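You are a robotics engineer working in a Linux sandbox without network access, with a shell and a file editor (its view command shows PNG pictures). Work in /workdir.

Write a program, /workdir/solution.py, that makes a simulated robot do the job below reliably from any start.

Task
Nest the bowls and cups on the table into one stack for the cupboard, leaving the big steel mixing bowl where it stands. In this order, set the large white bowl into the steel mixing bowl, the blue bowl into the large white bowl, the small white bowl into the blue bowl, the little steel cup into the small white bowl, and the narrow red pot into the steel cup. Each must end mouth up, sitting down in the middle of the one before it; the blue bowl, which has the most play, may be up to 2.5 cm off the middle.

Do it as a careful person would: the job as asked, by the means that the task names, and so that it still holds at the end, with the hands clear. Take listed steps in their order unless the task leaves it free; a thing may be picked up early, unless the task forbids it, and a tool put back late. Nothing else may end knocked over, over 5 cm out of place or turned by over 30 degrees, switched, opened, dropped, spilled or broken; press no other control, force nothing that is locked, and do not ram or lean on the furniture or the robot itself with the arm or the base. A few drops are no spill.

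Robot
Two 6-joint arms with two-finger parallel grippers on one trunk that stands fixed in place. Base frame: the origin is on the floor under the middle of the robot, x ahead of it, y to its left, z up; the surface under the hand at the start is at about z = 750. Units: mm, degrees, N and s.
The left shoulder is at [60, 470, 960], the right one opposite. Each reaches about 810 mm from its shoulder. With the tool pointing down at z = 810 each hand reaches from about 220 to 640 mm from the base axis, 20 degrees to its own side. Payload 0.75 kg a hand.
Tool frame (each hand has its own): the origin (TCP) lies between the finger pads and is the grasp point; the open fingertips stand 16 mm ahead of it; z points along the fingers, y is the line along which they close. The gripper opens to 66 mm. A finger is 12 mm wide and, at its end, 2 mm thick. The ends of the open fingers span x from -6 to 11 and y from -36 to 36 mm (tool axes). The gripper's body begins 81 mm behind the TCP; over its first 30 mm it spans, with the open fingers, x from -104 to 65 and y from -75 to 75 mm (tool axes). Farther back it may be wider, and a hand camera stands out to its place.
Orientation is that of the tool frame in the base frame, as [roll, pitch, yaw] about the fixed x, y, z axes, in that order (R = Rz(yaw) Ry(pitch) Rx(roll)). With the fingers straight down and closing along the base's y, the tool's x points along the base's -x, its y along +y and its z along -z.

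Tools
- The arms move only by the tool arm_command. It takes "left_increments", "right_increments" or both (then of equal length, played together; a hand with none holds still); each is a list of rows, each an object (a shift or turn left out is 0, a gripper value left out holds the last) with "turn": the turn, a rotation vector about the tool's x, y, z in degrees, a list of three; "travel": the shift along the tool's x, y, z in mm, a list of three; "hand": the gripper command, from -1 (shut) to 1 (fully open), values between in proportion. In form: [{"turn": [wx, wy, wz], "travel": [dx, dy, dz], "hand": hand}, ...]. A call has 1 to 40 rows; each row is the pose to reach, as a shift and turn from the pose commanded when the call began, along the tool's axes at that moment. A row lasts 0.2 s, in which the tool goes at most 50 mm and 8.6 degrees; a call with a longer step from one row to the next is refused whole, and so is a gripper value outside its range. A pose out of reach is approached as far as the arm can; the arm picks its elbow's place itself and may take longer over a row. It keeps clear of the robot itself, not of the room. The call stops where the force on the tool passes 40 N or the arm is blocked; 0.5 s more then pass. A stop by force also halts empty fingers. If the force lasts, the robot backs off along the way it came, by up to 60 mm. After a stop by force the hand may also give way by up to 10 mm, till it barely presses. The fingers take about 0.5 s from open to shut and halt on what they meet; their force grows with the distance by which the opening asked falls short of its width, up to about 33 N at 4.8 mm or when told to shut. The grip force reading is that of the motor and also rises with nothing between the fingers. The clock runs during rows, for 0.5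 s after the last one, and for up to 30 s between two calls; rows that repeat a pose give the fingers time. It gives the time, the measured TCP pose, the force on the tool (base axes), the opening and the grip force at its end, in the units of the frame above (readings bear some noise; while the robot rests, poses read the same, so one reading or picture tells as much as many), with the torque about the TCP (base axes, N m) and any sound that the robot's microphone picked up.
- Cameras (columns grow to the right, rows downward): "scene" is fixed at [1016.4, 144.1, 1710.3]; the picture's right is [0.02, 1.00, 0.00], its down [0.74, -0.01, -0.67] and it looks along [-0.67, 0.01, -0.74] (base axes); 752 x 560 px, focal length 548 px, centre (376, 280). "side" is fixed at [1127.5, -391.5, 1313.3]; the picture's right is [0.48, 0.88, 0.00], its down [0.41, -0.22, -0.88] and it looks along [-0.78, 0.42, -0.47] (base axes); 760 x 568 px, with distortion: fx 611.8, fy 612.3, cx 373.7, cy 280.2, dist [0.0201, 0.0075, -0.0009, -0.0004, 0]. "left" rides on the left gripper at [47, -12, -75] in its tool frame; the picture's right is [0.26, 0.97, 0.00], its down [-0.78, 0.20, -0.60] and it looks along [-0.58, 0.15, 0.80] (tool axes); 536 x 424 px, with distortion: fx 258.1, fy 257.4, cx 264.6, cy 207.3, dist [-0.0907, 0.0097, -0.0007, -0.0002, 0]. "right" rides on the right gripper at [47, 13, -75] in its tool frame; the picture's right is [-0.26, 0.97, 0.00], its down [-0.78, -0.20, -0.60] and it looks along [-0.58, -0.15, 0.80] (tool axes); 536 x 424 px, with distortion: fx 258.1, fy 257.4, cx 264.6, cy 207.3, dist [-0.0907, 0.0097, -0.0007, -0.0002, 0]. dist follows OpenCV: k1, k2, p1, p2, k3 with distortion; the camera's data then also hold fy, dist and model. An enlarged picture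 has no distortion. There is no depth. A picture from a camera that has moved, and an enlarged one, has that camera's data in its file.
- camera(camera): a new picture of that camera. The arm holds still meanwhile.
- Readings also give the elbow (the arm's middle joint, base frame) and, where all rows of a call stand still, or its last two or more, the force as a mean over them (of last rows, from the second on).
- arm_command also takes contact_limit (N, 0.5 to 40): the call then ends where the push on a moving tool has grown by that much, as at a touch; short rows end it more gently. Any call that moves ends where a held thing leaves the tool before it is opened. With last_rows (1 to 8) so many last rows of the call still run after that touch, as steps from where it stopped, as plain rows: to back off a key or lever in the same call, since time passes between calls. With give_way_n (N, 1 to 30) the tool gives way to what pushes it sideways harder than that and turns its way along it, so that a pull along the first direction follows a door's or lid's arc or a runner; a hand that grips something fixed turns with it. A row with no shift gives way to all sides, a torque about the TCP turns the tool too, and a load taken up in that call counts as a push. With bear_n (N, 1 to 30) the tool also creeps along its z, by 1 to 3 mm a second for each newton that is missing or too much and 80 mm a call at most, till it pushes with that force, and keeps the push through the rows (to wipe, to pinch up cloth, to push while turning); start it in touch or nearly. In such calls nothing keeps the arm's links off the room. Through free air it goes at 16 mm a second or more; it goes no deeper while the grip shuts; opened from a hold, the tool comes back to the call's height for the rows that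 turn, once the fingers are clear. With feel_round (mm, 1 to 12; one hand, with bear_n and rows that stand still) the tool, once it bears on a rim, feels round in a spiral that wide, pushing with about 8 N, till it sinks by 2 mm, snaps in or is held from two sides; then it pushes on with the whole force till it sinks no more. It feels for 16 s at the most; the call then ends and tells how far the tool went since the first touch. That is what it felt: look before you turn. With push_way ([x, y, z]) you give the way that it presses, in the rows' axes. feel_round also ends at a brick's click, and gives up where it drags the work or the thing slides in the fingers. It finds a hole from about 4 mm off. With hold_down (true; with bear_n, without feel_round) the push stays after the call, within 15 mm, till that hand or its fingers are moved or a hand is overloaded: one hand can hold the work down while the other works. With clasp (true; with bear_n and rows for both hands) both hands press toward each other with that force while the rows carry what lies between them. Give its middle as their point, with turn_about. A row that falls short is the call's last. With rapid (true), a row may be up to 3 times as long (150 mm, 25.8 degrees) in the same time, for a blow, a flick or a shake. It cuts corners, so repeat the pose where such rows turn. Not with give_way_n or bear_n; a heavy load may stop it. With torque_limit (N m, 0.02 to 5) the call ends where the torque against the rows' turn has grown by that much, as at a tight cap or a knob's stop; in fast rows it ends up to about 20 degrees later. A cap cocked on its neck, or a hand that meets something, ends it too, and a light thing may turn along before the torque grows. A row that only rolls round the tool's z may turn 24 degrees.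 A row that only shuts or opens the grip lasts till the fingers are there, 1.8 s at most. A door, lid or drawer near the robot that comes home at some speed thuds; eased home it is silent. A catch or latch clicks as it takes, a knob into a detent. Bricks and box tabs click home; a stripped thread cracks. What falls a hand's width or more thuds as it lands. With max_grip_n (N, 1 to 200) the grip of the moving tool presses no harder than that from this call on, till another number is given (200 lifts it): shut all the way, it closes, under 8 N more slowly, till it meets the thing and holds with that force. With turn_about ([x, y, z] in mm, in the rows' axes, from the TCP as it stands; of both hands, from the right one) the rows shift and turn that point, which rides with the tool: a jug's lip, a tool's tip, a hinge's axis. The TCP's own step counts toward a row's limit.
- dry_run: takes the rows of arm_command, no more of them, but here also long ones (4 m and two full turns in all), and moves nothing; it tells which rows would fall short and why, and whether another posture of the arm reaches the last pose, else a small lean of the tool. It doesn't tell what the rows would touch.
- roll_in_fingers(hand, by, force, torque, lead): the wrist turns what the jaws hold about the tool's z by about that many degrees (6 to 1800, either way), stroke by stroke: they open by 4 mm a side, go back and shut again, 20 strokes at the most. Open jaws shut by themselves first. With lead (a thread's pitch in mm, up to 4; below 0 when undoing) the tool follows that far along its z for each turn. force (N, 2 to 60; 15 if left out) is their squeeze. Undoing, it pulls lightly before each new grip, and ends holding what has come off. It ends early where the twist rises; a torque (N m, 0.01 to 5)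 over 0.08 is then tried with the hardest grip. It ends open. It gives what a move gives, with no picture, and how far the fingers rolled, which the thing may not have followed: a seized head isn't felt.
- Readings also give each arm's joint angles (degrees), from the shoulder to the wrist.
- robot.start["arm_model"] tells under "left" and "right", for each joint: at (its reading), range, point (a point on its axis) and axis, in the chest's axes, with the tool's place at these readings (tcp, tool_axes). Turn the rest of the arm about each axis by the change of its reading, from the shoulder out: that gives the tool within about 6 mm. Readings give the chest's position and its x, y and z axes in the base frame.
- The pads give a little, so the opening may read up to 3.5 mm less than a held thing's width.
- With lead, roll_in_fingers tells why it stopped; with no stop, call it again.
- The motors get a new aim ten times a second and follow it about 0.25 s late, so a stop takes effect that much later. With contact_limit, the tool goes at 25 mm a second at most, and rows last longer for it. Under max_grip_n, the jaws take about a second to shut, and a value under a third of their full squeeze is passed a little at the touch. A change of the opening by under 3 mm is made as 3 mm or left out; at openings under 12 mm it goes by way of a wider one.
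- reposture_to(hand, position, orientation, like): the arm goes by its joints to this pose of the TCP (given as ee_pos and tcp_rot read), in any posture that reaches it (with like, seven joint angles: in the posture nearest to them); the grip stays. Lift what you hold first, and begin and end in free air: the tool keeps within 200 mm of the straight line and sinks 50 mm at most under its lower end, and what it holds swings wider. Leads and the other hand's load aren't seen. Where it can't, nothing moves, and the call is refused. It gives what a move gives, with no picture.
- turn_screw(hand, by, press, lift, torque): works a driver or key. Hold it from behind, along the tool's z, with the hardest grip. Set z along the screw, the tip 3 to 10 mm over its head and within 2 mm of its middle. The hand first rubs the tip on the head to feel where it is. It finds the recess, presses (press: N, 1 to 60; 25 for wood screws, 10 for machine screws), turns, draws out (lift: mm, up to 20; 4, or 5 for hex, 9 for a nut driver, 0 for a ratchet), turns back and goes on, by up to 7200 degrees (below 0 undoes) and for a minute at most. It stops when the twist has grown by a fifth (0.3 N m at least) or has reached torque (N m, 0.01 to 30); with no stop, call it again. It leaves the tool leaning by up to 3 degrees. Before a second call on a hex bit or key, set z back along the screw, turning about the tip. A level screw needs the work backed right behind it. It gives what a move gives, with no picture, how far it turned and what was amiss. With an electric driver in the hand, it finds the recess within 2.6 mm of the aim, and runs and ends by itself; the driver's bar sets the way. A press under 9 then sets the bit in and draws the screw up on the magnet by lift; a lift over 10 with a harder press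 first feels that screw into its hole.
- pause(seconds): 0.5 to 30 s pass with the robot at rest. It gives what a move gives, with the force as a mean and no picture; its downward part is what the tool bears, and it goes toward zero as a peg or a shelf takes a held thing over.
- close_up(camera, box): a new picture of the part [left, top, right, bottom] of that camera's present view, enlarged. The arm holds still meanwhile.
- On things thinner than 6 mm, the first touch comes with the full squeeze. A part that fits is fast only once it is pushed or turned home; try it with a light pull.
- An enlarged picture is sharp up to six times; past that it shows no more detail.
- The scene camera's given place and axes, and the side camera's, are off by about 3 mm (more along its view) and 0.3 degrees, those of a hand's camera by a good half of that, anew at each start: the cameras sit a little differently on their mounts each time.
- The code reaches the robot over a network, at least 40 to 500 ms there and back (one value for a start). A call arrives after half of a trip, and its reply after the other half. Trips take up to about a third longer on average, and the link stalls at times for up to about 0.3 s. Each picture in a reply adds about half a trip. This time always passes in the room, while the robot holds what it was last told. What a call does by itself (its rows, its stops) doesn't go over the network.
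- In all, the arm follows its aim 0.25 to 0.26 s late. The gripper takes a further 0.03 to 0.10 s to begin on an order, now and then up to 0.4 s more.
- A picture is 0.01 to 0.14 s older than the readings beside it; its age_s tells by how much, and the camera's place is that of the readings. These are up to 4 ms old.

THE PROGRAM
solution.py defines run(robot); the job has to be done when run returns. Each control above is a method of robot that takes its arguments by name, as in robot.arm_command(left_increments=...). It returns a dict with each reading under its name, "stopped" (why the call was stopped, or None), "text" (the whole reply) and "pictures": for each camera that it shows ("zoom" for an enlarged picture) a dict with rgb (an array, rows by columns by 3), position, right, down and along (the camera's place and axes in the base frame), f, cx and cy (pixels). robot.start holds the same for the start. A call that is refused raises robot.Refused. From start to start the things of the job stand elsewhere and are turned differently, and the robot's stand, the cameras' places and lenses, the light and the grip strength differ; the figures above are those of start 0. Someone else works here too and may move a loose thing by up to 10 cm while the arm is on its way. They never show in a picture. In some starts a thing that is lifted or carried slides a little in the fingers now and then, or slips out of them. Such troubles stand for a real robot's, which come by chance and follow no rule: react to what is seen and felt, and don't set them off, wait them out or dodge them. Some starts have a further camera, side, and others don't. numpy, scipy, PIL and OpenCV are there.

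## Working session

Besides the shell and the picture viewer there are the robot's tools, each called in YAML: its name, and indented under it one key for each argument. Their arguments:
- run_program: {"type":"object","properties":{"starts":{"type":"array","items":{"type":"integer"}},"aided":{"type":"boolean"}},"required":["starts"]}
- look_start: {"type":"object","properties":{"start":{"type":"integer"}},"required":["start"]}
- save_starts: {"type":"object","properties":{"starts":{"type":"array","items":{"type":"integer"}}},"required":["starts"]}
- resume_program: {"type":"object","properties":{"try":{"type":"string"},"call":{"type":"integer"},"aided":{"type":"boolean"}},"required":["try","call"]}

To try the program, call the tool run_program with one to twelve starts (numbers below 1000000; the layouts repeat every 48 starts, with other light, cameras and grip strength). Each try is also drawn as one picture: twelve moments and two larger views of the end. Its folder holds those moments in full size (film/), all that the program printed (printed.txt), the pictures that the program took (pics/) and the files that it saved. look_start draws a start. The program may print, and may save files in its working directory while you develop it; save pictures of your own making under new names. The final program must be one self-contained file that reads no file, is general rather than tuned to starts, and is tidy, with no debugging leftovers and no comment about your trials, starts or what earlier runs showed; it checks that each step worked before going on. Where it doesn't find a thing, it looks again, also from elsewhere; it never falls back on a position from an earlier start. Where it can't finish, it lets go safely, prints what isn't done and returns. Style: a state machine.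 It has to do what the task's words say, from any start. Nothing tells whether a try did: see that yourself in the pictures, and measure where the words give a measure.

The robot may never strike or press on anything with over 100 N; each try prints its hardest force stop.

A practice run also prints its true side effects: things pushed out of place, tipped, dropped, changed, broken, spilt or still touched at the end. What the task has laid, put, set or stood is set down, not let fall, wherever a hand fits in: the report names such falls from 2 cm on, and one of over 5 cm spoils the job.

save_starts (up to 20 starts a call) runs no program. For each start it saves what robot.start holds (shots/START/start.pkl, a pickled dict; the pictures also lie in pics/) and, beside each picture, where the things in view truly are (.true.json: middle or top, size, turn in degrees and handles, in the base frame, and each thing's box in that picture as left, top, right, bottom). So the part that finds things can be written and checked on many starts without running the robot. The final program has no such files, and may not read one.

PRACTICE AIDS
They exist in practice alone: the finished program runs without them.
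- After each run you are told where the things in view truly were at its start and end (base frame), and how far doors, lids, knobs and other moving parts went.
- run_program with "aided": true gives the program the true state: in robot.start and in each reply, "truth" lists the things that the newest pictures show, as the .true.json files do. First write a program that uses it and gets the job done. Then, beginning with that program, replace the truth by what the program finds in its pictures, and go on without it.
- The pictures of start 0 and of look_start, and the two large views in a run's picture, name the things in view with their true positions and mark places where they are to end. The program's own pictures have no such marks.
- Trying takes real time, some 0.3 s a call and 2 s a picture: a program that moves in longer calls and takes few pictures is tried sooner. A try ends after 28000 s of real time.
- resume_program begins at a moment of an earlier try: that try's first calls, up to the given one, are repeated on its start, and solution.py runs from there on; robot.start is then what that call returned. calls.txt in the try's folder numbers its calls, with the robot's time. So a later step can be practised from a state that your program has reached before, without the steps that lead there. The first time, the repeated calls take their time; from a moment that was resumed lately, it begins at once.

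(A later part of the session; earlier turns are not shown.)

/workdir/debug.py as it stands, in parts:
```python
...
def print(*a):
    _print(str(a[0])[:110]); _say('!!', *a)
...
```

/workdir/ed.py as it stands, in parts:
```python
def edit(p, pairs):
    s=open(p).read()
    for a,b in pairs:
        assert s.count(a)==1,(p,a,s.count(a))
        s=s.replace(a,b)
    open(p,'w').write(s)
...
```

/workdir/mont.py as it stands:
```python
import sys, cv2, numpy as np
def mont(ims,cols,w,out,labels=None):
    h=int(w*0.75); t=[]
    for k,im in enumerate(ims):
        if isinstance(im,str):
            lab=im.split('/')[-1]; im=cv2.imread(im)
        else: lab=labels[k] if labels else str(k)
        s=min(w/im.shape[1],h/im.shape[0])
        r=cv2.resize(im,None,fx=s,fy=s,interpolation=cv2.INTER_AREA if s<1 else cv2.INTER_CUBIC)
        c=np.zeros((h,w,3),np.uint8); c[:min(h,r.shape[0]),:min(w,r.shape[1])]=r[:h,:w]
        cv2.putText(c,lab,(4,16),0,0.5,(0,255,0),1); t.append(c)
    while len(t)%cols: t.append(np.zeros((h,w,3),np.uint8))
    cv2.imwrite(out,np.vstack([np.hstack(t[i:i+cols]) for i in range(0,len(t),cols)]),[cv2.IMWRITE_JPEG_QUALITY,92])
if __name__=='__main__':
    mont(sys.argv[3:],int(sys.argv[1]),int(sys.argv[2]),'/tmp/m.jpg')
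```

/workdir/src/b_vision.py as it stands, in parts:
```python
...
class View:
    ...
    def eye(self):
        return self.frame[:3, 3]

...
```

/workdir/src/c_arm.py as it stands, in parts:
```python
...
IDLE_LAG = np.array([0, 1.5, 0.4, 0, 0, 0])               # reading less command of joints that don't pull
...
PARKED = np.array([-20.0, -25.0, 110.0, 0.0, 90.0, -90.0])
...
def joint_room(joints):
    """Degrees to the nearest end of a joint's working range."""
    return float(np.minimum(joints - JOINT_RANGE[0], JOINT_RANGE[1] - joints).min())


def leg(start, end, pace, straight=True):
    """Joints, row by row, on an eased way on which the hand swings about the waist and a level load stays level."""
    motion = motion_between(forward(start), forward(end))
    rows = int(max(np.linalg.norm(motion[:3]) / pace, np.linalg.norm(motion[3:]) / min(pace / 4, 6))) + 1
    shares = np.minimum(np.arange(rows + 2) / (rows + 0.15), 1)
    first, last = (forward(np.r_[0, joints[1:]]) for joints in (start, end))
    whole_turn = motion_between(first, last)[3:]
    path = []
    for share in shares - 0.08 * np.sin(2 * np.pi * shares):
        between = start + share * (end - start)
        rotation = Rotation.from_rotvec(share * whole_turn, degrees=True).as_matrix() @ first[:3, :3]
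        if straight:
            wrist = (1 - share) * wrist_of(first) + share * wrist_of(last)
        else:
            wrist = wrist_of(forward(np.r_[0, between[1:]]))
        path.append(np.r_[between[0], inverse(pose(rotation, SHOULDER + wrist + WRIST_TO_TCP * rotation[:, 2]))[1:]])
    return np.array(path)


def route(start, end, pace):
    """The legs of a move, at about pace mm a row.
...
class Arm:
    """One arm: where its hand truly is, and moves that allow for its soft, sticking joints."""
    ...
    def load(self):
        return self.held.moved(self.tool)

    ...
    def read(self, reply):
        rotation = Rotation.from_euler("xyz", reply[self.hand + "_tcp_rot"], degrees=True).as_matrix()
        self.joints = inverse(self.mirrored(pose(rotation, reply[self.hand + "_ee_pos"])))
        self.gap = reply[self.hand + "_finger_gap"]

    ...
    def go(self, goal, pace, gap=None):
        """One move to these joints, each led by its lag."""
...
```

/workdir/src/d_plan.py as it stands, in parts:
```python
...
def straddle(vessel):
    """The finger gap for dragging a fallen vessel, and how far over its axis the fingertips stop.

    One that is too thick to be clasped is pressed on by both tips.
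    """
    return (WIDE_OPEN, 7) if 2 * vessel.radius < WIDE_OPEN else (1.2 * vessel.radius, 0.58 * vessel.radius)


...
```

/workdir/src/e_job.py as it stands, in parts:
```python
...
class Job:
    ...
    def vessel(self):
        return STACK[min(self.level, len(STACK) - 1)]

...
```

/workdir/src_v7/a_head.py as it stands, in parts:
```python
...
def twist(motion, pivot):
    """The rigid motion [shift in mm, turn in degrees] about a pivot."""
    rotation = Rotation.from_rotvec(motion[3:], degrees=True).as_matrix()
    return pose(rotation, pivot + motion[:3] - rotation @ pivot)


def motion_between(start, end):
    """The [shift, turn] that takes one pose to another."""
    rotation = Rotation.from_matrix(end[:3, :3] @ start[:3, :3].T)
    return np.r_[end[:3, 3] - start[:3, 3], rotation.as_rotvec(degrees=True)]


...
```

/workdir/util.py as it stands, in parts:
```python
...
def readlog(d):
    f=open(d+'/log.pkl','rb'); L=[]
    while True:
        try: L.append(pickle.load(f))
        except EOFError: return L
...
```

```bash
cd /workdir && python3 - <<'EOF'
from dev import *
a=np.array([92,-23,140,-26,68,102.])
L=route(a,PARKED,40); print(joint_room(np.vstack(L))); print(L[0].round())
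EOF
```

```text
28.0
[[ 92. -23. 140. -26.  68. 102.]
 [ 87. -24. 139. -26.  68.  94.]
 [ 81. -24. 138. -27.  68.  84.]
 [ 73. -25. 136. -26.  67.  70.]
 [ 63. -25. 133. -25.  66.  52.]
 [ 51. -26. 130. -22.  66.  30.]
 [ 37. -26. 127. -17.  67.   6.]
 [ 23. -26. 123. -12.  70. -18.]
 [ 11. -26. 119.  -7.  74. -40.]
 [  0. -26. 116.  -4.  79. -58.]
 [ -8. -26. 114.  -2.  83. -71.]
 [-14. -25. 112.  -1.  87. -81.]
 [-19. -25. 110.  -0.  90. -89.]
 [-20. -25. 110.  -0.  90. -90.]]
```

```bash
cd /workdir && python3 - <<'EOF'
from dev import *
class R:
    def arm_command(s,**k):
        rows=list(k.values())[0]; last=np.eye(4)
        for i,r in enumerate(rows):
            T=twist(np.r_[r['travel'],r['turn']],np.zeros(3)); m=motion_between(last,T); last=T
            print(i+1,np.round(r['turn']),round(np.linalg.norm(m[:3]),1),round(np.linalg.norm(m[3:]),1))
        raise SystemExit
r=R(); r.start,T=load(43); arm=Arm(r,'left')
L=[x for x in readlog('runs/034_start43') if x[0]=='pause']; arm.read(L[-1][3]); print(arm.joints); arm.commanded=arm.joints-IDLE_LAG
print(np.vstack(route(arm.joints,PARKED,40)).round())
arm.go(PARKED,40,30)
EOF
```

```text
[ 91.87 -23.45 140.2  -25.71  67.65 102.25]
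[[  92.  -23.  140.  -26.   68.  102.]
 [  87.  -24.  139.  -25.   70.  108.]
 [  82.  -24.  138.  -23.   73.  115.]
 [  75.  -25.  136.  -21.   77.  125.]
 [  66.  -26.  134.  -18.   81.  138.]
 [  55.  -26.  132.  -15.   85.  153.]
 [  43.  -26.  128.  -11.   89.  171.]
 [  31.  -27.  125.   -6.   91. -169.]
 [  18.  -27.  122.   -3.   92. -150.]
 [   7.  -26.  118.   -1.   92. -133.]
 [  -2.  -26.  116.    0.   91. -118.]
 [  -9.  -26.  113.    0.   91. -107.]
 [ -15.  -25.  112.    0.   90.  -98.]
 [ -19.  -25.  110.    0.   90.  -91.]
 [ -20.  -25.  110.   -0.   90.  -90.]]
1 [-0.  0. -0.] 1.2 0.5
2 [-2.  0. -6.] 9.0 5.7
3 [ -3.   0. -11.] 8.8 5.7
4 [ -5.   1. -18.] 10.2 6.9
5 [ -7.   1. -25.] 10.1 6.9
6 [ -9.   1. -30.] 8.3 6.0
7 [-10.   1. -36.] 8.1 6.0
8 [-12.   1. -42.] 8.0 6.0
9 [-14.   1. -49.] 9.5 7.7
10 [-16.   1. -57.] 9.3 7.7
11 [-18.   0. -64.] 9.1 7.7
12 [-20.   0. -71.] 7.5 7.0
13 [-22.   0. -78.] 7.4 7.0
14 [-24.  -0. -85.] 7.3 7.0
15 [-25.  -1. -91.] 7.2 7.0
16 [-27.  -1. -98.] 5.8 6.3
17 [ -28.   -1. -104.] 5.8 6.3
18 [ -30.   -2. -110.] 5.8 6.3
19 [ -31.   -2. -116.] 5.8 6.3
20 [ -33.   -3. -122.] 5.8 6.3
21 [-25.  14. -58.] 5.9 65.6
22 [-12.  25.   6.] 6.0 65.6
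23 [ 5. 30. 70.] 6.1 65.6
24 [ 26.  26. 133.] 6.1 65.6
25 [ -40.   -7. -154.] 6.2 65.6
26 [ -41.   -8. -160.] 6.2 6.4
```

```bash
cd /workdir && python3 - <<'EOF'
from dev import *
for run in sorted(glob.glob('runs/03[2-4]_*')):
    for name,tag,k,o in readlog(run):
        if name=='arm_command':
            t=np.array([r['turn'] for r in list(k.values())[0]])
            if np.linalg.norm(t,axis=1).max()>172: print(run,tag,np.linalg.norm(np.diff(t,axis=0),axis=1).max().round(),o['stopped'])
EOF
```

```text
(no output)
```

```bash
cd /workdir && python3 - <<'EOF'
from ed import *
edit('src/c_arm.py',[("    return np.array(path)\n","    return np.unwrap(path, period=360, axis=0)\n")])
edit('src/d_plan.py',[("0.58 * vessel.radius","0.6 * vessel.radius")])
EOF
python3 - <<'EOF'
import os; os.chdir('/workdir')
from dev import *
a=np.array([91.87,-23.45,140.2,-25.71,67.65,102.25]); h=(a+PARKED)/2
print(joint_room(np.vstack(route(a,PARKED,40))),joint_room(np.vstack(route(a,h,40)+route(h,PARKED,40))))
EOF
./build.sh dev exp10.py
```

```text
-99.0 28.129999999999995
1806 solution.py
```

run_program:
  starts: [43,39,41,45]
  aided: true

```text
start 43: the program ran to its end; ended at 1237 s after 490 calls; force stops 0; side effects: none; picture: runs/036_start43/film.png
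truly, at the start (base frame, mm): serving bowl middle [520.0, 310.0, 808.0], turned -90.0 degrees; mixing bowl top [480.0, 50.0, 754.0], turned -90.0 degrees; fruit bowl middle [500.0, -200.0, 786.0], turned -90.0 degrees; serving bowl top [520.0, 310.0, 761.0], turned -90.0 degrees; cereal bowl middle [254.0, 267.0, 785.0], turned -2.0 degrees; fruit bowl top [500.0, -200.0, 761.0], turned -90.0 degrees; dosing cup middle [284.0, 51.0, 788.0], turned -127.0 degrees; bowl top [254.0, 267.0, 761.0], turned -2.0 degrees; spoon pot middle [248.0, -208.0, 793.0], turned 34.0 degrees; grinder cup top [284.0, 51.0, 754.0], turned -127.0 degrees; steel mixing bowl middle [480.0, 50.0, 812.0], turned -90.0 degrees
truly, at the end (base frame, mm): serving bowl middle [480.0, 45.0, 812.0], turned -103.0 degrees; fruit bowl middle [489.0, 40.0, 801.0], turned -84.0 degrees; cereal bowl middle [489.0, 40.0, 810.0], turned -128.0 degrees; dosing cup middle [489.0, 40.0, 832.0], turned 13.0 degrees; spoon pot middle [489.0, 41.0, 843.0], turned 92.0 degrees
lift: DROPPED small white bowl
lift: DROPPED steel cup
lift: DROPPED steel cup
lift: DROPPED steel cup
lift: DROPPED red pot
lift: DROPPED red pot
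lift: DROPPED red pot
Done: all five are nested in the steel mixing bowl

start 39: the program ran to its end; ended at 815 s after 356 calls; force stops 0; side effects: none; picture: runs/036_start39/film.png
truly, at the start (base frame, mm): serving bowl middle [520.0, 310.0, 808.0], turned -90.0 degrees; mixing bowl top [480.0, 50.0, 754.0], turned -90.0 degrees; fruit bowl middle [500.0, -200.0, 786.0], turned -90.0 degrees; serving bowl top [520.0, 310.0, 761.0], turned -90.0 degrees; cereal bowl middle [255.0, 323.0, 785.0], turned -4.0 degrees; fruit bowl top [500.0, -200.0, 761.0], turned -90.0 degrees; dosing cup middle [266.0, 61.0, 788.0], turned 116.0 degrees; bowl top [255.0, 323.0, 761.0], turned -4.0 degrees; spoon pot middle [228.0, -110.0, 793.0], turned -167.0 degrees; grinder cup top [266.0, 61.0, 754.0], turned 116.0 degrees; steel mixing bowl middle [480.0, 50.0, 812.0], turned -90.0 degrees
truly, at the end (base frame, mm): serving bowl middle [479.0, 50.0, 812.0], turned -99.0 degrees; fruit bowl middle [482.0, 47.0, 801.0], turned -81.0 degrees; cereal bowl middle [482.0, 46.0, 810.0], turned -137.0 degrees; dosing cup middle [482.0, 46.0, 832.0], turned -140.0 degrees; spoon pot middle [482.0, 47.0, 843.0], turned 177.0 degrees
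lift: DROPPED small white bowl
lift: DROPPED steel cup
lift: DROPPED steel cup
lift: DROPPED steel cup
lift: DROPPED red pot
lift: DROPPED red pot
lift: DROPPED red pot
Done: all five are nested in the steel mixing bowl

start 41: the program ran to its end; ended at 1259 s after 532 calls; force stops 0; side effects: none; picture: runs/036_start41/film.png
truly, at the start (base frame, mm): serving bowl middle [470.0, 260.0, 808.0], turned -90.0 degrees; mixing bowl top [430.0, 0.0, 754.0], turned -90.0 degrees; fruit bowl middle [450.0, -250.0, 786.0], turned -90.0 degrees; serving bowl top [470.0, 260.0, 761.0], turned -90.0 degrees; cereal bowl middle [243.0, 228.0, 785.0], turned -179.0 degrees; fruit bowl top [450.0, -250.0, 761.0], turned -90.0 degrees; dosing cup middle [215.0, -43.0, 788.0], turned 162.0 degrees; bowl top [243.0, 228.0, 761.0], turned -179.0 degrees; spoon pot middle [211.0, -314.0, 793.0], turned -91.0 degrees; grinder cup top [215.0, -43.0, 754.0], turned 162.0 degrees; steel mixing bowl middle [430.0, 0.0, 812.0], turned -90.0 degrees
truly, at the end (base frame, mm): serving bowl middle [432.0, -2.0, 812.0], turned -104.0 degrees; fruit bowl middle [434.0, -4.0, 801.0], turned -69.0 degrees; cereal bowl middle [438.0, -3.0, 810.0], turned -136.0 degrees; dosing cup middle [438.0, -3.0, 832.0], turned 45.0 degrees; spoon pot middle [439.0, -3.0, 843.0], turned 15.0 degrees
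lift: DROPPED small white bowl
approach: the small white bowl is not where it was
lift: DROPPED steel cup
lift: DROPPED steel cup
approach: the steel cup is not where it was
stand_up: stopped in row 5 (right hand): the held thing left the tool; the commanded pose is now the measured 
lift: DROPPED steel cup
lift: DROPPED red pot
approach: the red pot is not where it was
lift: DROPPED red pot
lift: DROPPED red pot
Done: all five are nested in the steel mixing bowl

start 45: the program ran to its end; ended at 1437 s after 560 calls; force stops 6, the hardest at 40 N; side effects: none; picture: runs/036_start45/film.png
truly, at the start (base frame, mm): serving bowl middle [570.0, 260.0, 808.0], turned -90.0 degrees; mixing bowl top [530.0, 0.0, 754.0], turned -90.0 degrees; fruit bowl middle [550.0, -250.0, 786.0], turned -90.0 degrees; serving bowl top [570.0, 260.0, 761.0], turned -90.0 degrees; cereal bowl middle [301.0, 163.0, 785.0], turned -100.0 degrees; fruit bowl top [550.0, -250.0, 761.0], turned -90.0 degrees; dosing cup middle [307.0, -84.0, 788.0], turned 49.0 degrees; bowl top [301.0, 163.0, 761.0], turned -100.0 degrees; spoon pot middle [327.0, -259.0, 793.0], turned 26.0 degrees; grinder cup top [307.0, -84.0, 754.0], turned 49.0 degrees; steel mixing bowl middle [530.0, 0.0, 812.0], turned -90.0 degrees
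truly, at the end (base frame, mm): serving bowl middle [531.0, 1.0, 812.0], turned -104.0 degrees; fruit bowl middle [541.0, -2.0, 801.0], turned -87.0 degrees; cereal bowl middle [540.0, -2.0, 810.0], turned -155.0 degrees; dosing cup middle [540.0, -3.0, 832.0], turned -136.0 degrees; spoon pot middle [539.0, -3.0, 843.0], turned 1.0 degrees
release: stopped in row 5 (right hand): the force on the tool passed its limit at 40 N (the readings are from 
lift: DROPPED small white bowl
release: the small white bowl does not go down on its seat
lift: DROPPED steel cup
lift: DROPPED steel cup
lift: DROPPED steel cup
lower: stopped in row 4 (right hand): the force on the tool passed its limit at 40 N (the readings are from af
lower: stopped in row 3 (right hand): the force on the tool passed its limit at 40 N (the readings are from af
inspect: stopped in row 4 (right hand): the force on the tool passed its limit at 40 N (the readings are from 
recover: stopped in row 9 (right hand): the force on the tool passed its limit at 40 N (the readings are from 
lift: DROPPED red pot
lift: DROPPED red pot
lift: stopped in row 10 (right hand): the held thing left the tool; the commanded pose is now the measured one
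the steel cup does not sit right; taking the red pot up again
the steel cup does not sit right; taking the red pot up again
Done: all five are nested in the steel mixing bowl
```

```bash
cd /workdir && grep -n "!!" runs/036_start45/dbg.txt | cut -c1-90; awk '/== carry blue/{f=1} /== choose small/{f=0} f' runs/036_start45/dbg.txt | cut -c1-170 | head -50;  awk '/== carry small/{f=1} /== choose steel/{f=0} f' runs/036_start45/dbg.txt | cut -c1-170 | head -60
```

```text
86:!! release: stopped in row 5 (right hand): the force on the tool passed its limit at 40
111:!! lift: DROPPED small white bowl
157:!! release: the small white bowl does not go down on its seat
199:!! lift: DROPPED steel cup
265:!! lift: DROPPED steel cup
333:!! lift: DROPPED steel cup
371:!! lower: stopped in row 4 (right hand): the force on the tool passed its limit at 40 
380:!! lower: stopped in row 3 (right hand): the force on the tool passed its limit at 40 
401:!! inspect: stopped in row 4 (right hand): the force on the tool passed its limit at 4
405:!! recover: stopped in row 9 (right hand): the force on the tool passed its limit at 4
429:!! lift: DROPPED red pot
455:!! lift: DROPPED red pot
550:!! lift: stopped in row 10 (right hand): the held thing left the tool; the commanded p
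598:!! the steel cup does not sit right; taking the red pot up again
677:!! the steel cup does not sit right; taking the red pot up again
769:!! Done: all five are nested in the steel mixing bowl
== carry blue bowl call 49 t=106.4
 50 go r [513. -57. 986.] [46. 47. 33. -13. 81. -123.] miss [-1.3 1.8 2.6 0.6 -0.1 -0.1] F 25
 setting 42 15.0 0
== lower blue bowl call 50 t=114.8
 52 look r corr [-0.1 1.5 -1.6 0. 0. 0.1] 0:0.2/0.84 1:0.3/0.94 2:0.5/1.00 0.3s
 held [-8.3 -64.4 11.6] [14.5 -19. ] gap 3.9 mid [522.1 2.6 946.4] ax [-3. 10.1] err [-5.9 -0.4 -1.6] T.tilt 11 [-5. 12.]
 53 go r [518. -55. 889.] [45. 55. 35. -13. 77. -123.] miss [0.1 -0.6 -5.8 -0. 0.4 -0.3] F 26
 54 look r corr [0.8 -1. -1.1 0.6 -0.3 -0. ] 0:0.1/0.90 1:0.2/1.00 2:0.5/1.00 0.2s
 held [-8.3 -64.4 12. ] [14.4 -19. ] gap 4.1 mid [526.5 0.2 845.7] ax [0.8 13.4] err [-5.5 -0.8 -2.3] T.tilt 15 [2. 16.]
 55 go r [519. -53. 855.] [46. 59. 33. -13. 77. -123.] miss [-0.5 0.1 -2. -0.2 0. 0.1] F 16
 56 look r corr [0. 0. 0. 0. 0. 0.] 1:0.1/0.83 2:0.5/1.00 0.3s
 held [-7.7 -64.4 10.8] [13.3 -17.5] gap 3.7 mid [526.5 2.4 812. ] ax [0. 13.9] err [-4.5 -0.6 -2. ] T.tilt 15 [0. 14.]
 57 afar 0.4/0.98 mid [524.4 4.6 810.8] ax [2.1 14.7] err [-6.6 1.6 -3.2] T.tilt 15 [0. 14.]
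== release blue bowl call 57 t=124.4
 58 go r [521. -53. 855.] [45. 58. 35. -13. 75. -123.] miss [1. -0.2 7.1 0.3 -0.3 -0. ] F 21
 59 look r corr [0. 0. 0. 0. 0. 0.] 1:0.1/0.00 2:0.5/1.00 0.2s
 held [-7.7 -64.3 10.8] [13.3 -17.5] gap 3.7 mid [529.2 3.1 813. ] ax [-0.5 13.4] err [-5.8 2.1 -2. ] T.tilt 15 [0. 17.]
 TEXT 61 arm_command ['stopped in row 5 (right hand): the force on the tool passed its limit at 40 N (the readings are from after the stop); the commanded pose is now the
 61 go r [523. -55. 870.] [45. 57. 35. -13. 76. -123.] miss [1.8 2.3 -24.8 -0.3 0.4 -0.3] F 4
!! release: stopped in row 5 (right hand): the force on the tool passed its limit at 40 N (the readings are from after the stop); the commanded pose is now the measured o
== recover small white bowl call 61 t=134.2
 64 go r [523. -57. 906.] [45. 54. 33. -13. 79. -123.] miss [-0.1 0.7 -4.5 -0.1 0.4 -0.1] F 17
 65 go r [523. -58. 943.] [45. 51. 34. -13. 79. -123.] miss [0.7 -0.4 -1.6 0. -0.2 -0.1] F 21
 67 go r [285. -551. 1083.] [-19. -26. 111. -0. 90. -89.] miss [-1.3 1.7 -0.6 -0.5 -0.2 0.1] F 14
== inspect small white bowl call 68 t=154.4
 STACK steel mix 1.0/0.73 mid [523.9 -0.3 812.4] ax [0. 0.] err [-6.1 -0.3 0.4] T.tilt 0 [530.0, 0.0, 812.0]
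 STACK large whi 1.0/0.86 mid [525.5 -2.1 812. ] ax [-0. -0.1] err [-5.5 -1.1 -0. ] T.tilt 0 [531.0, -1.0, 812.0]
 STACK blue bowl 1.0/0.99 mid [530.7 -10.8 800.5] ax [-0.1 -0.3] err [-5.3 -1.8 -0.5] T.tilt 0 [536.0, -9.0, 801.0]
== carry small white bowl call 104 t=248.7
 105 go r [483. -52. 965.] [45. 45. 40. -2. 82. -92.] miss [1.4 -1.7 -3.3 -0.4 0.1 -0. ] F 20
 setting 22 5.0 0
== lower small white bowl call 105 t=253.5
 107 look r corr [-1.4 0.3 -4. -0.3 0.1 -0.6] 0:0.1/1.00 4:0.3/0.96 1:0.1/0.86 2:0.3/0.74 3:0.3/0.98 0.2s
 held [9.2 -58.4 10. ] [1.6 -13.4] gap 5.1 mid [528.8 -15.7 930.3] ax [0.2 -0.2] err [-5.2 0.3 -3.7] T.tilt 0
 108 go r [485. -47. 892.] [45. 51. 42. -2. 77. -93.] miss [-0.3 -1. 0.4 0.2 0.1 -0.1] F 7
 109 look r corr [0.8 -1.1 2.1 0.4 -0.3 -0. ] 0:0.1/0.91 4:0.1/1.00 1:0.1/1.00 2:0.2/0.92 3:0.3/1.00 0.2s
 held [9.3 -58.8 10.6] [1.3 -13.1] gap 5.1 mid [531.9 -12.8 859.7] ax [2.2 1.4] err [-4.1 0.2 -1.3] T.tilt 4 [2. 0.]
 110 go r [484. -44. 851.] [45. 56. 40. -2. 77. -93.] miss [-1.7 1.4 -3.7 -0.2 0.2 0.6] F 9
 111 go r [486. -44. 855.] [45. 56. 40. -2. 77. -93.] miss [0.2 0.7 0.6 0.1 -0. 0.1] F 5
 112 look r corr [0. 0. 0. 0. 0. 0.] 1:0.1/1.00 2:0.1/0.82 3:0.3/1.00 0.2s
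 held [9.2 -58.8 10.6] [1.6 -13.4] gap 5.1 mid [531.2 -9.9 818.5] ax [4.2 3. ] err [-3.8 -0.9 -1.5] T.tilt 6 [5. 5.]
 113 afar 0.5/1.00 mid [529.9 -9.1 818. ] ax [4.7 3.2] err [-5.1 -0.1 -2. ] T.tilt 6 [5. 5.]
== release small white bowl call 113 t=265.6
 TEXT 114 arm_command ['stopped in row 6 (right hand): the force on the tool passed its limit at 40 N (the readings are from after the stop); the commanded pose is now th
 114 go r [489. -42. 871.] [45. 55. 38. -3. 78. -93.] miss [3.3 2.7 25.6 0.4 -0.5 -0.3] F 36
 115 look r corr [1.3 -1. 0. 0.3 -0. -0.1] 0:0.1/1.00 1:0.1/1.00 2:0.2/0.89 3:0.3/1.00 0.2s
 held [9.2 -58.7 10.5] [1.6 -13.5] gap 5.1 mid [537. -8.5 836.5] ax [2.8 2.1] err [-4. -0.5 -1.5] T.tilt 5 [5. 2.]
!! release: the small white bowl does not go down on its seat
== recover small white bowl call 115 t=269.6
== carry small white bowl call 116 t=272.5
 setting 22 5.0 0
== lower small white bowl call 116 t=272.5
 118 look r corr [0.1 -0.1 -0.1 0. 0. -0. ] 0:0.1/1.00 1:0.1/1.00 2:0.2/0.92 3:0.3/1.00 0.3s
 held [9.2 -58.7 10.5] [1.6 -13.5] gap 5.1 mid [537.1 -8.7 836.6] ax [2.7 2.2] err [-3.9 -0.7 -1.4] T.tilt 5 [5. 2.]
 119 go r [484. -44. 888.] [45. 52. 41. -2. 78. -92.] miss [-0.7 1.9 -3.7 0.1 0.1 0.1] F 27
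 120 look r corr [-0.1 0.2 0.2 -0.1 0.1 -0. ] 0:0.1/1.00 1:0.2/1.00 2:0.2/0.81 3:0.3/1.00 0.2s
 held [9.2 -58.7 10.5] [1.6 -13.6] gap 5.1 mid [530.3 -9.2 853.6] ax [2.9 1.8] err [-3.7 -0.2 -1.4] T.tilt 4 [2. 2.]
 121 go r [486. -45. 851.] [45. 55. 42. -2. 75. -92.] miss [-0.1 0. -2.3 0.1 0.2 -0. ] F 4
 122 look r corr [0. 0. 0. 0. 0. 0.] 1:0.1/1.00 2:0.1/0.70 3:0.3/1.00 0.2s
 held [9.2 -58.7 10.5] [1.5 -13.6] gap 5.1 mid [531.4 -10.7 815.7] ax [3.7 2.9] err [-3.6 -0.7 -1.3] T.tilt 6 [2. 5.]
 123 afar 0.5/1.00 mid [530. -10.4 815.2] ax [4.1 3.2] err [-5. -0.4 -1.8] T.tilt 6 [2. 5.]
== release small white bowl call 123 t=281.3
 124 go r [488. -44. 847.] [45. 55. 43. -2. 73. -93.] miss [2. 0.6 2.2 0.4 -0.2 0.1] F 21
 125 look r corr [0. 0. 0. 0. 0. 0.] 1:0.1/1.00 2:0.1/0.13 3:0.3/1.00 0.1s
 held [9.1 -58.7 10.5] [1.6 -13.6] gap 5.1 mid [534.1 -9.1 812.5] ax [3.2 1.9] err [-4.9 -0.1 -1.5] T.tilt 5 [2. 2.]
 127 go r [484. -48. 879.] [45. 51. 44. -2. 76. -93.] miss [-0.3 -0.2 -4.8 -0.1 0.1 0. ] F 19
== inspect steel cup call 127 t=293.5
 128 go r [485. -48. 942.] [45. 46. 43. -2. 78. -93.] miss [0.6 0.1 -2.9 -0.1 0.1 -0. ] F 18
 129 go r [287. -553. 1085.] [-20. -25. 110. 0. 89. -90.] miss [-0.3 0.6 -0.7 -0.1 -0.5 -0. ] F 15
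 STACK steel mix 1.0/0.88 mid [524.4 -1.4 812.4] ax [0. 0.] err [-5.6 -1.4 0.4] T.tilt 0 [530.0, 0.0, 812.0]
 STACK large whi 1.0/0.86 mid [525.6 -2.1 812. ] ax [-0. -0.1] err [-5.4 -1.1 -0. ] T.tilt 0 [531.0, -1.0, 812.0]
 STACK blue bowl 0.9/0.84 mid [531.7 -10.1 800.5] ax [0. -0.3] err [-6.3 -1.1 -0.5] T.tilt 0 [538.0, -9.0, 801.0]
 STACK small whi 1.0/1.00 mid [534.1 -8.8 810.5] ax [0. 0.] err [-5.9 -1.8 -0.5] T.tilt 0 [540.0, -7.0, 811.0]
```

```bash
cd /workdir && awk '/== carry steel/{f=1} /== choose red/{if(f)exit} f' runs/036_start45/dbg.txt | cut -c1-150 | head -90; grep "SEEK\|plan_drag" runs/036_start4[13]/dbg.txt | cut -c25-130
```

```text
== carry steel cup call 278 t=734.0
 279 go r [536. -48. 966.] [45. 44. 45. -13. 65. -144.] miss [1. -2.1 -1.3 -0. -0.1 -0.4] F 19
 setting 12 0.0 0
== lower steel cup call 279 t=743.5
 281 look r corr [-0.4 0.4 0.6 0. 0.1 0. ] 0:0.4/0.80 1:0.3/1.00 2:0.3/0.79 3:0.3/1.00 4:0.4/0.95 0.2s
 held [4. -34.8 -5.2] [17.8 -4.4] gap 2.5 mid [536. -13.2 939.2] ax [-9.6 -3.9] err [-6. -2.2 2.2] T.tilt 10 [-10. -3.]
 282 go r [537. -44. 905.] [44. 56. 31. -8. 75. -147.] miss [0.3 -1.5 -0.5 -0.2 0.1 -0.2] F 6
 283 look r corr [-0.6 -0.6 0.3 -0.1 -0.2 -0.1] 0:0.2/0.83 1:0.3/1.00 2:0.4/0.84 3:0.3/1.00 4:0.4/0.96 0.2s
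 held [3.9 -35.5 -4.6] [17.9 -4.9] gap 2.5 mid [532.6 -10.1 876.1] ax [-1.4 -0.1] err [-6.4 -2.1 2.1] T.tilt 1 [-2. 0.]
 284 go r [537. -42. 864.] [44. 60. 32. -7. 72. -147.] miss [-1. 0.1 -3. 0.1 0.3 -0.2] F 10
 TEXT 285 arm_command ['stopped in row 4 (right hand): the force on the tool passed its limit at 40 N (the readings are from after the stop); the comm
 285 go r [537. -41. 868.] [44. 59. 32. -7. 72. -147.] miss [-0.5 0.3 0.9 0.2 0.1 0.1] F 21
!! lower: stopped in row 4 (right hand): the force on the tool passed its limit at 40 N (the readings are from after the stop); the commanded pose is 
== recover steel cup call 285 t=756.2
== carry steel cup call 286 t=758.2
 setting 36 0.0 0
== lower steel cup call 286 t=758.2
 288 look r corr [1.2 0.3 -0.2 0. 0.1 -0.1] 1:0.1/1.00 2:0.3/0.54 3:0.4/1.00 4:0.4/0.96 0.3s
 held [4.4 -35.4 -5.1] [17.8 -4.2] gap 2.5 mid [533. -8. 834.3] ax [0.2 -0.6] err [-5. -1. 2.3] T.tilt 1 [0. -2.]
 TEXT 289 arm_command ['stopped in row 3 (right hand): the force on the tool passed its limit at 40 N (the readings are from after the stop); the comm
 289 go r [536. -43. 867.] [44. 58. 35. -7. 70. -146.] miss [3. -0.7 -1.1 0.9 0.4 7.7] F 35
!! lower: stopped in row 3 (right hand): the force on the tool passed its limit at 40 N (the readings are from after the stop); the commanded pose is 
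== recover steel cup call 289 t=761.6
== carry steel cup call 290 t=763.5
 setting 37 0.0 0
== lower steel cup call 290 t=763.5
 292 look r corr [0.3 0.2 0.1 -0.1 -0.1 -0. ] 1:0.1/1.00 2:0.3/0.45 3:0.4/1.00 4:0.4/0.98 0.2s
 held [4. -35.5 -4.7] [17.3 -4.9] gap 2.5 mid [532.3 -8.3 837.7] ax [-0.7 -0. ] err [-4.7 -1.3 2.7] T.tilt 1 [0. 0.]
 293 go r [532. -40. 867.] [45. 59. 33. -10. 73. -138.] miss [-0.4 2.3 -0.6 0.3 -0.1 0.6] F 16
 294 go r [535. -42. 870.] [44. 59. 32. -10. 73. -137.] miss [2. -0.3 2.4 0.3 -0.2 -0. ] F 7
 295 go r [532. -42. 864.] [45. 59. 32. -10. 73. -137.] miss [-0.6 -0.5 -3.1 -0.2 0.2 -0. ] F 30
 296 go r [532. -41. 866.] [45. 59. 32. -10. 73. -137.] miss [-0.4 0.6 -0.8 -0.2 -0.1 -0. ] F 7
 297 look r corr [-0.3 0.1 0.3 -0.2 -0. -0. ] 1:0.1/1.00 2:0.3/0.60 3:0.4/1.00 4:0.4/0.98 0.2s
 held [3.9 -35.5 -4.7] [17.1 -5.1] gap 2.5 mid [532.5 -7.3 837.2] ax [-0.4 0.8] err [-5.5 -1.3 3.2] T.tilt 0
== release steel cup call 297 t=776.3
 298 go r [534. -41. 863.] [44. 59. 33. -9. 72. -137.] miss [0.9 1.2 4.5 0.6 -0.4 -0. ] F 11
 299 look r corr [-0.8 -1.2 -1.1 0.2 0.3 -0.1] 1:0.1/1.00 2:0.3/0.92 3:0.4/0.88 4:0.4/1.00 0.2s
 held [4. -35.5 -4.9] [17.3 -4.6] gap 2.5 mid [533.3 -7.2 833.6] ax [0.2 -0.9] err [-5.7 -2.2 1.6] T.tilt 2 [0. -2.]
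 301 go r [538. -45. 898.] [44. 56. 32. -9. 73. -138.] miss [1.2 0.4 -1.9 0.3 0.1 0. ] F 23
== inspect red pot call 301 t=784.6
 TEXT 302 arm_command ['stopped in row 4 (right hand): the force on the tool passed its limit at 40 N (the readings are from after the stop); the comm
 302 go r [539. -46. 923.] [44. 54. 33. -9. 73. -138.] miss [0.3 -0.1 -21.7 -1. 0.8 0. ] F 8
!! inspect: stopped in row 4 (right hand): the force on the tool passed its limit at 40 N (the readings are from after the stop); the commanded pose i
== recover red pot call 302 t=786.4
 TEXT 305 arm_command ['stopped in row 9 (right hand): the force on the tool passed its limit at 40 N (the readings are from after the stop); the comm
 305 go r [543. -50. 945.] [43. 52. 32. -8. 74. -139.] miss [0.9 0.6 -13. -0.4 0.8 0. ] F 17
!! recover: stopped in row 9 (right hand): the force on the tool passed its limit at 40 N (the readings are from after the stop); the commanded pose i
== recover red pot call 305 t=792.6
 308 go r [290. -554. 1083.] [-20. -25. 111. -0. 89. -90.] miss [1.1 0.8 -2.4 -0.1 -0.3 0.2] F 15
== inspect red pot call 309 t=805.9
 STACK steel mix 1.0/0.67 mid [523.5 2. 812.4] ax [0. 0.] err [-5.5 -0. 0.4] T.tilt 0 [529.0, 2.0, 812.0]
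 STACK large whi 1.0/0.92 mid [524.9 0.2 812. ] ax [-0. -0.1] err [-6.1 -0.8 -0. ] T.tilt 0 [531.0, 1.0, 812.0]
 STACK blue bowl 0.9/0.87 mid [530.8 -7.5 800.5] ax [-0.1 -0.5] err [-6.2 -0.5 -0.5] T.tilt 0 [537.0, -7.0, 801.0]
 STACK small whi 1.0/1.00 mid [533.3 -5.6 810.5] ax [0. -0.2] err [-5.7 -1.6 0.5] T.tilt 0 [539.0, -4.0, 810.0]
 STACK steel cup 1.0/0.87 mid [533.2 -5.6 832.5] ax [0.1 -1.4] err [-5.8 -0.6 0.5] T.tilt 2 [0. -2.] [539.0, -5.0, 832.0]
: SEEK stand_up (array([231.2, 217.4, 793.5]), 75, 53) true [233.0, 221.0, 793.0] 54 81
: SEEK stand_up (array([229.9, 165.4, 789.2]), -9, 12) true [233.0, 166.0, 788.0] 7 0
: SEEK stand_up (array([223.1, -159.6, 787.5]), -87, 87) true [226.0, -158.0, 786.0] 87 -87
: plan_dragging right [33.7 -36.2 0. 0. 0. -30. ] 0.6s
: SEEK stand_up (array([233.8, -162.4, 787.5]), -87, 87) true [234.0, -162.0, 786.0] 86 -88
: SEEK choose False true [231.0, -75.0, 788.0] 0 0
: SEEK stand_up (array([340.2, -131.2, 787.5]), -39, 87) true [342.0, -129.0, 786.0] 87 -40
: SEEK choose False true [286.0, -69.0, 788.0] 0 0
: SEEK stand_up (array([232.7, -250.9, 781.1]), 168, 88) true [234.0, -251.0, 780.0] 90 None
: plan_dragging right [20.3 -10.8 0. 0. -0. -60. ] 4.8s
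: SEEK stand_up (array([264.7, -249.7, 781.1]), 108, 88) true [266.0, -250.0, 780.0] 90 None
: SEEK choose False true [291.0, -321.0, 793.0] 0 None
: SEEK stand_up (array([279.1, 130.8, 787.5]), 105, 87) true [277.0, 135.0, 786.0] 87 106
: SEEK choose False true [300.0, 54.0, 788.0] 0 0
: SEEK stand_up (array([374.4, 171.3, 787.5]), 39, 87) true [373.0, 177.0, 786.0] 86 36
: SEEK choose False true [299.0, 122.0, 788.0] 0 0
: SEEK stand_up (array([392.2, -271.1, 781.1]), -3, 88) true [387.0, -267.0, 780.0] 90 None
: plan_dragging right [2.3 37.1 0. 0. 0. -30. ] 1.1s
: SEEK stand_up (array([392.2, -241.9, 781.1]), -36, 88) true [386.0, -239.0, 780.0] 90 None
: SEEK choose False true [325.0, -196.0, 793.0] 0 None
: SEEK stand_up (array([249.4, -170. , 781.1]), 162, 88) true [245.0, -165.0, 780.0] 89 None
: plan_dragging right [27. 14.2 0. 0. 0. 60. ] 6.9s
: SEEK stand_up (array([281.4, -168.7, 781.1]), -138, 88) true [278.0, -163.0, 780.0] 90 None
: SEEK choose False true [334.0, -116.0, 793.0] 0 None
```

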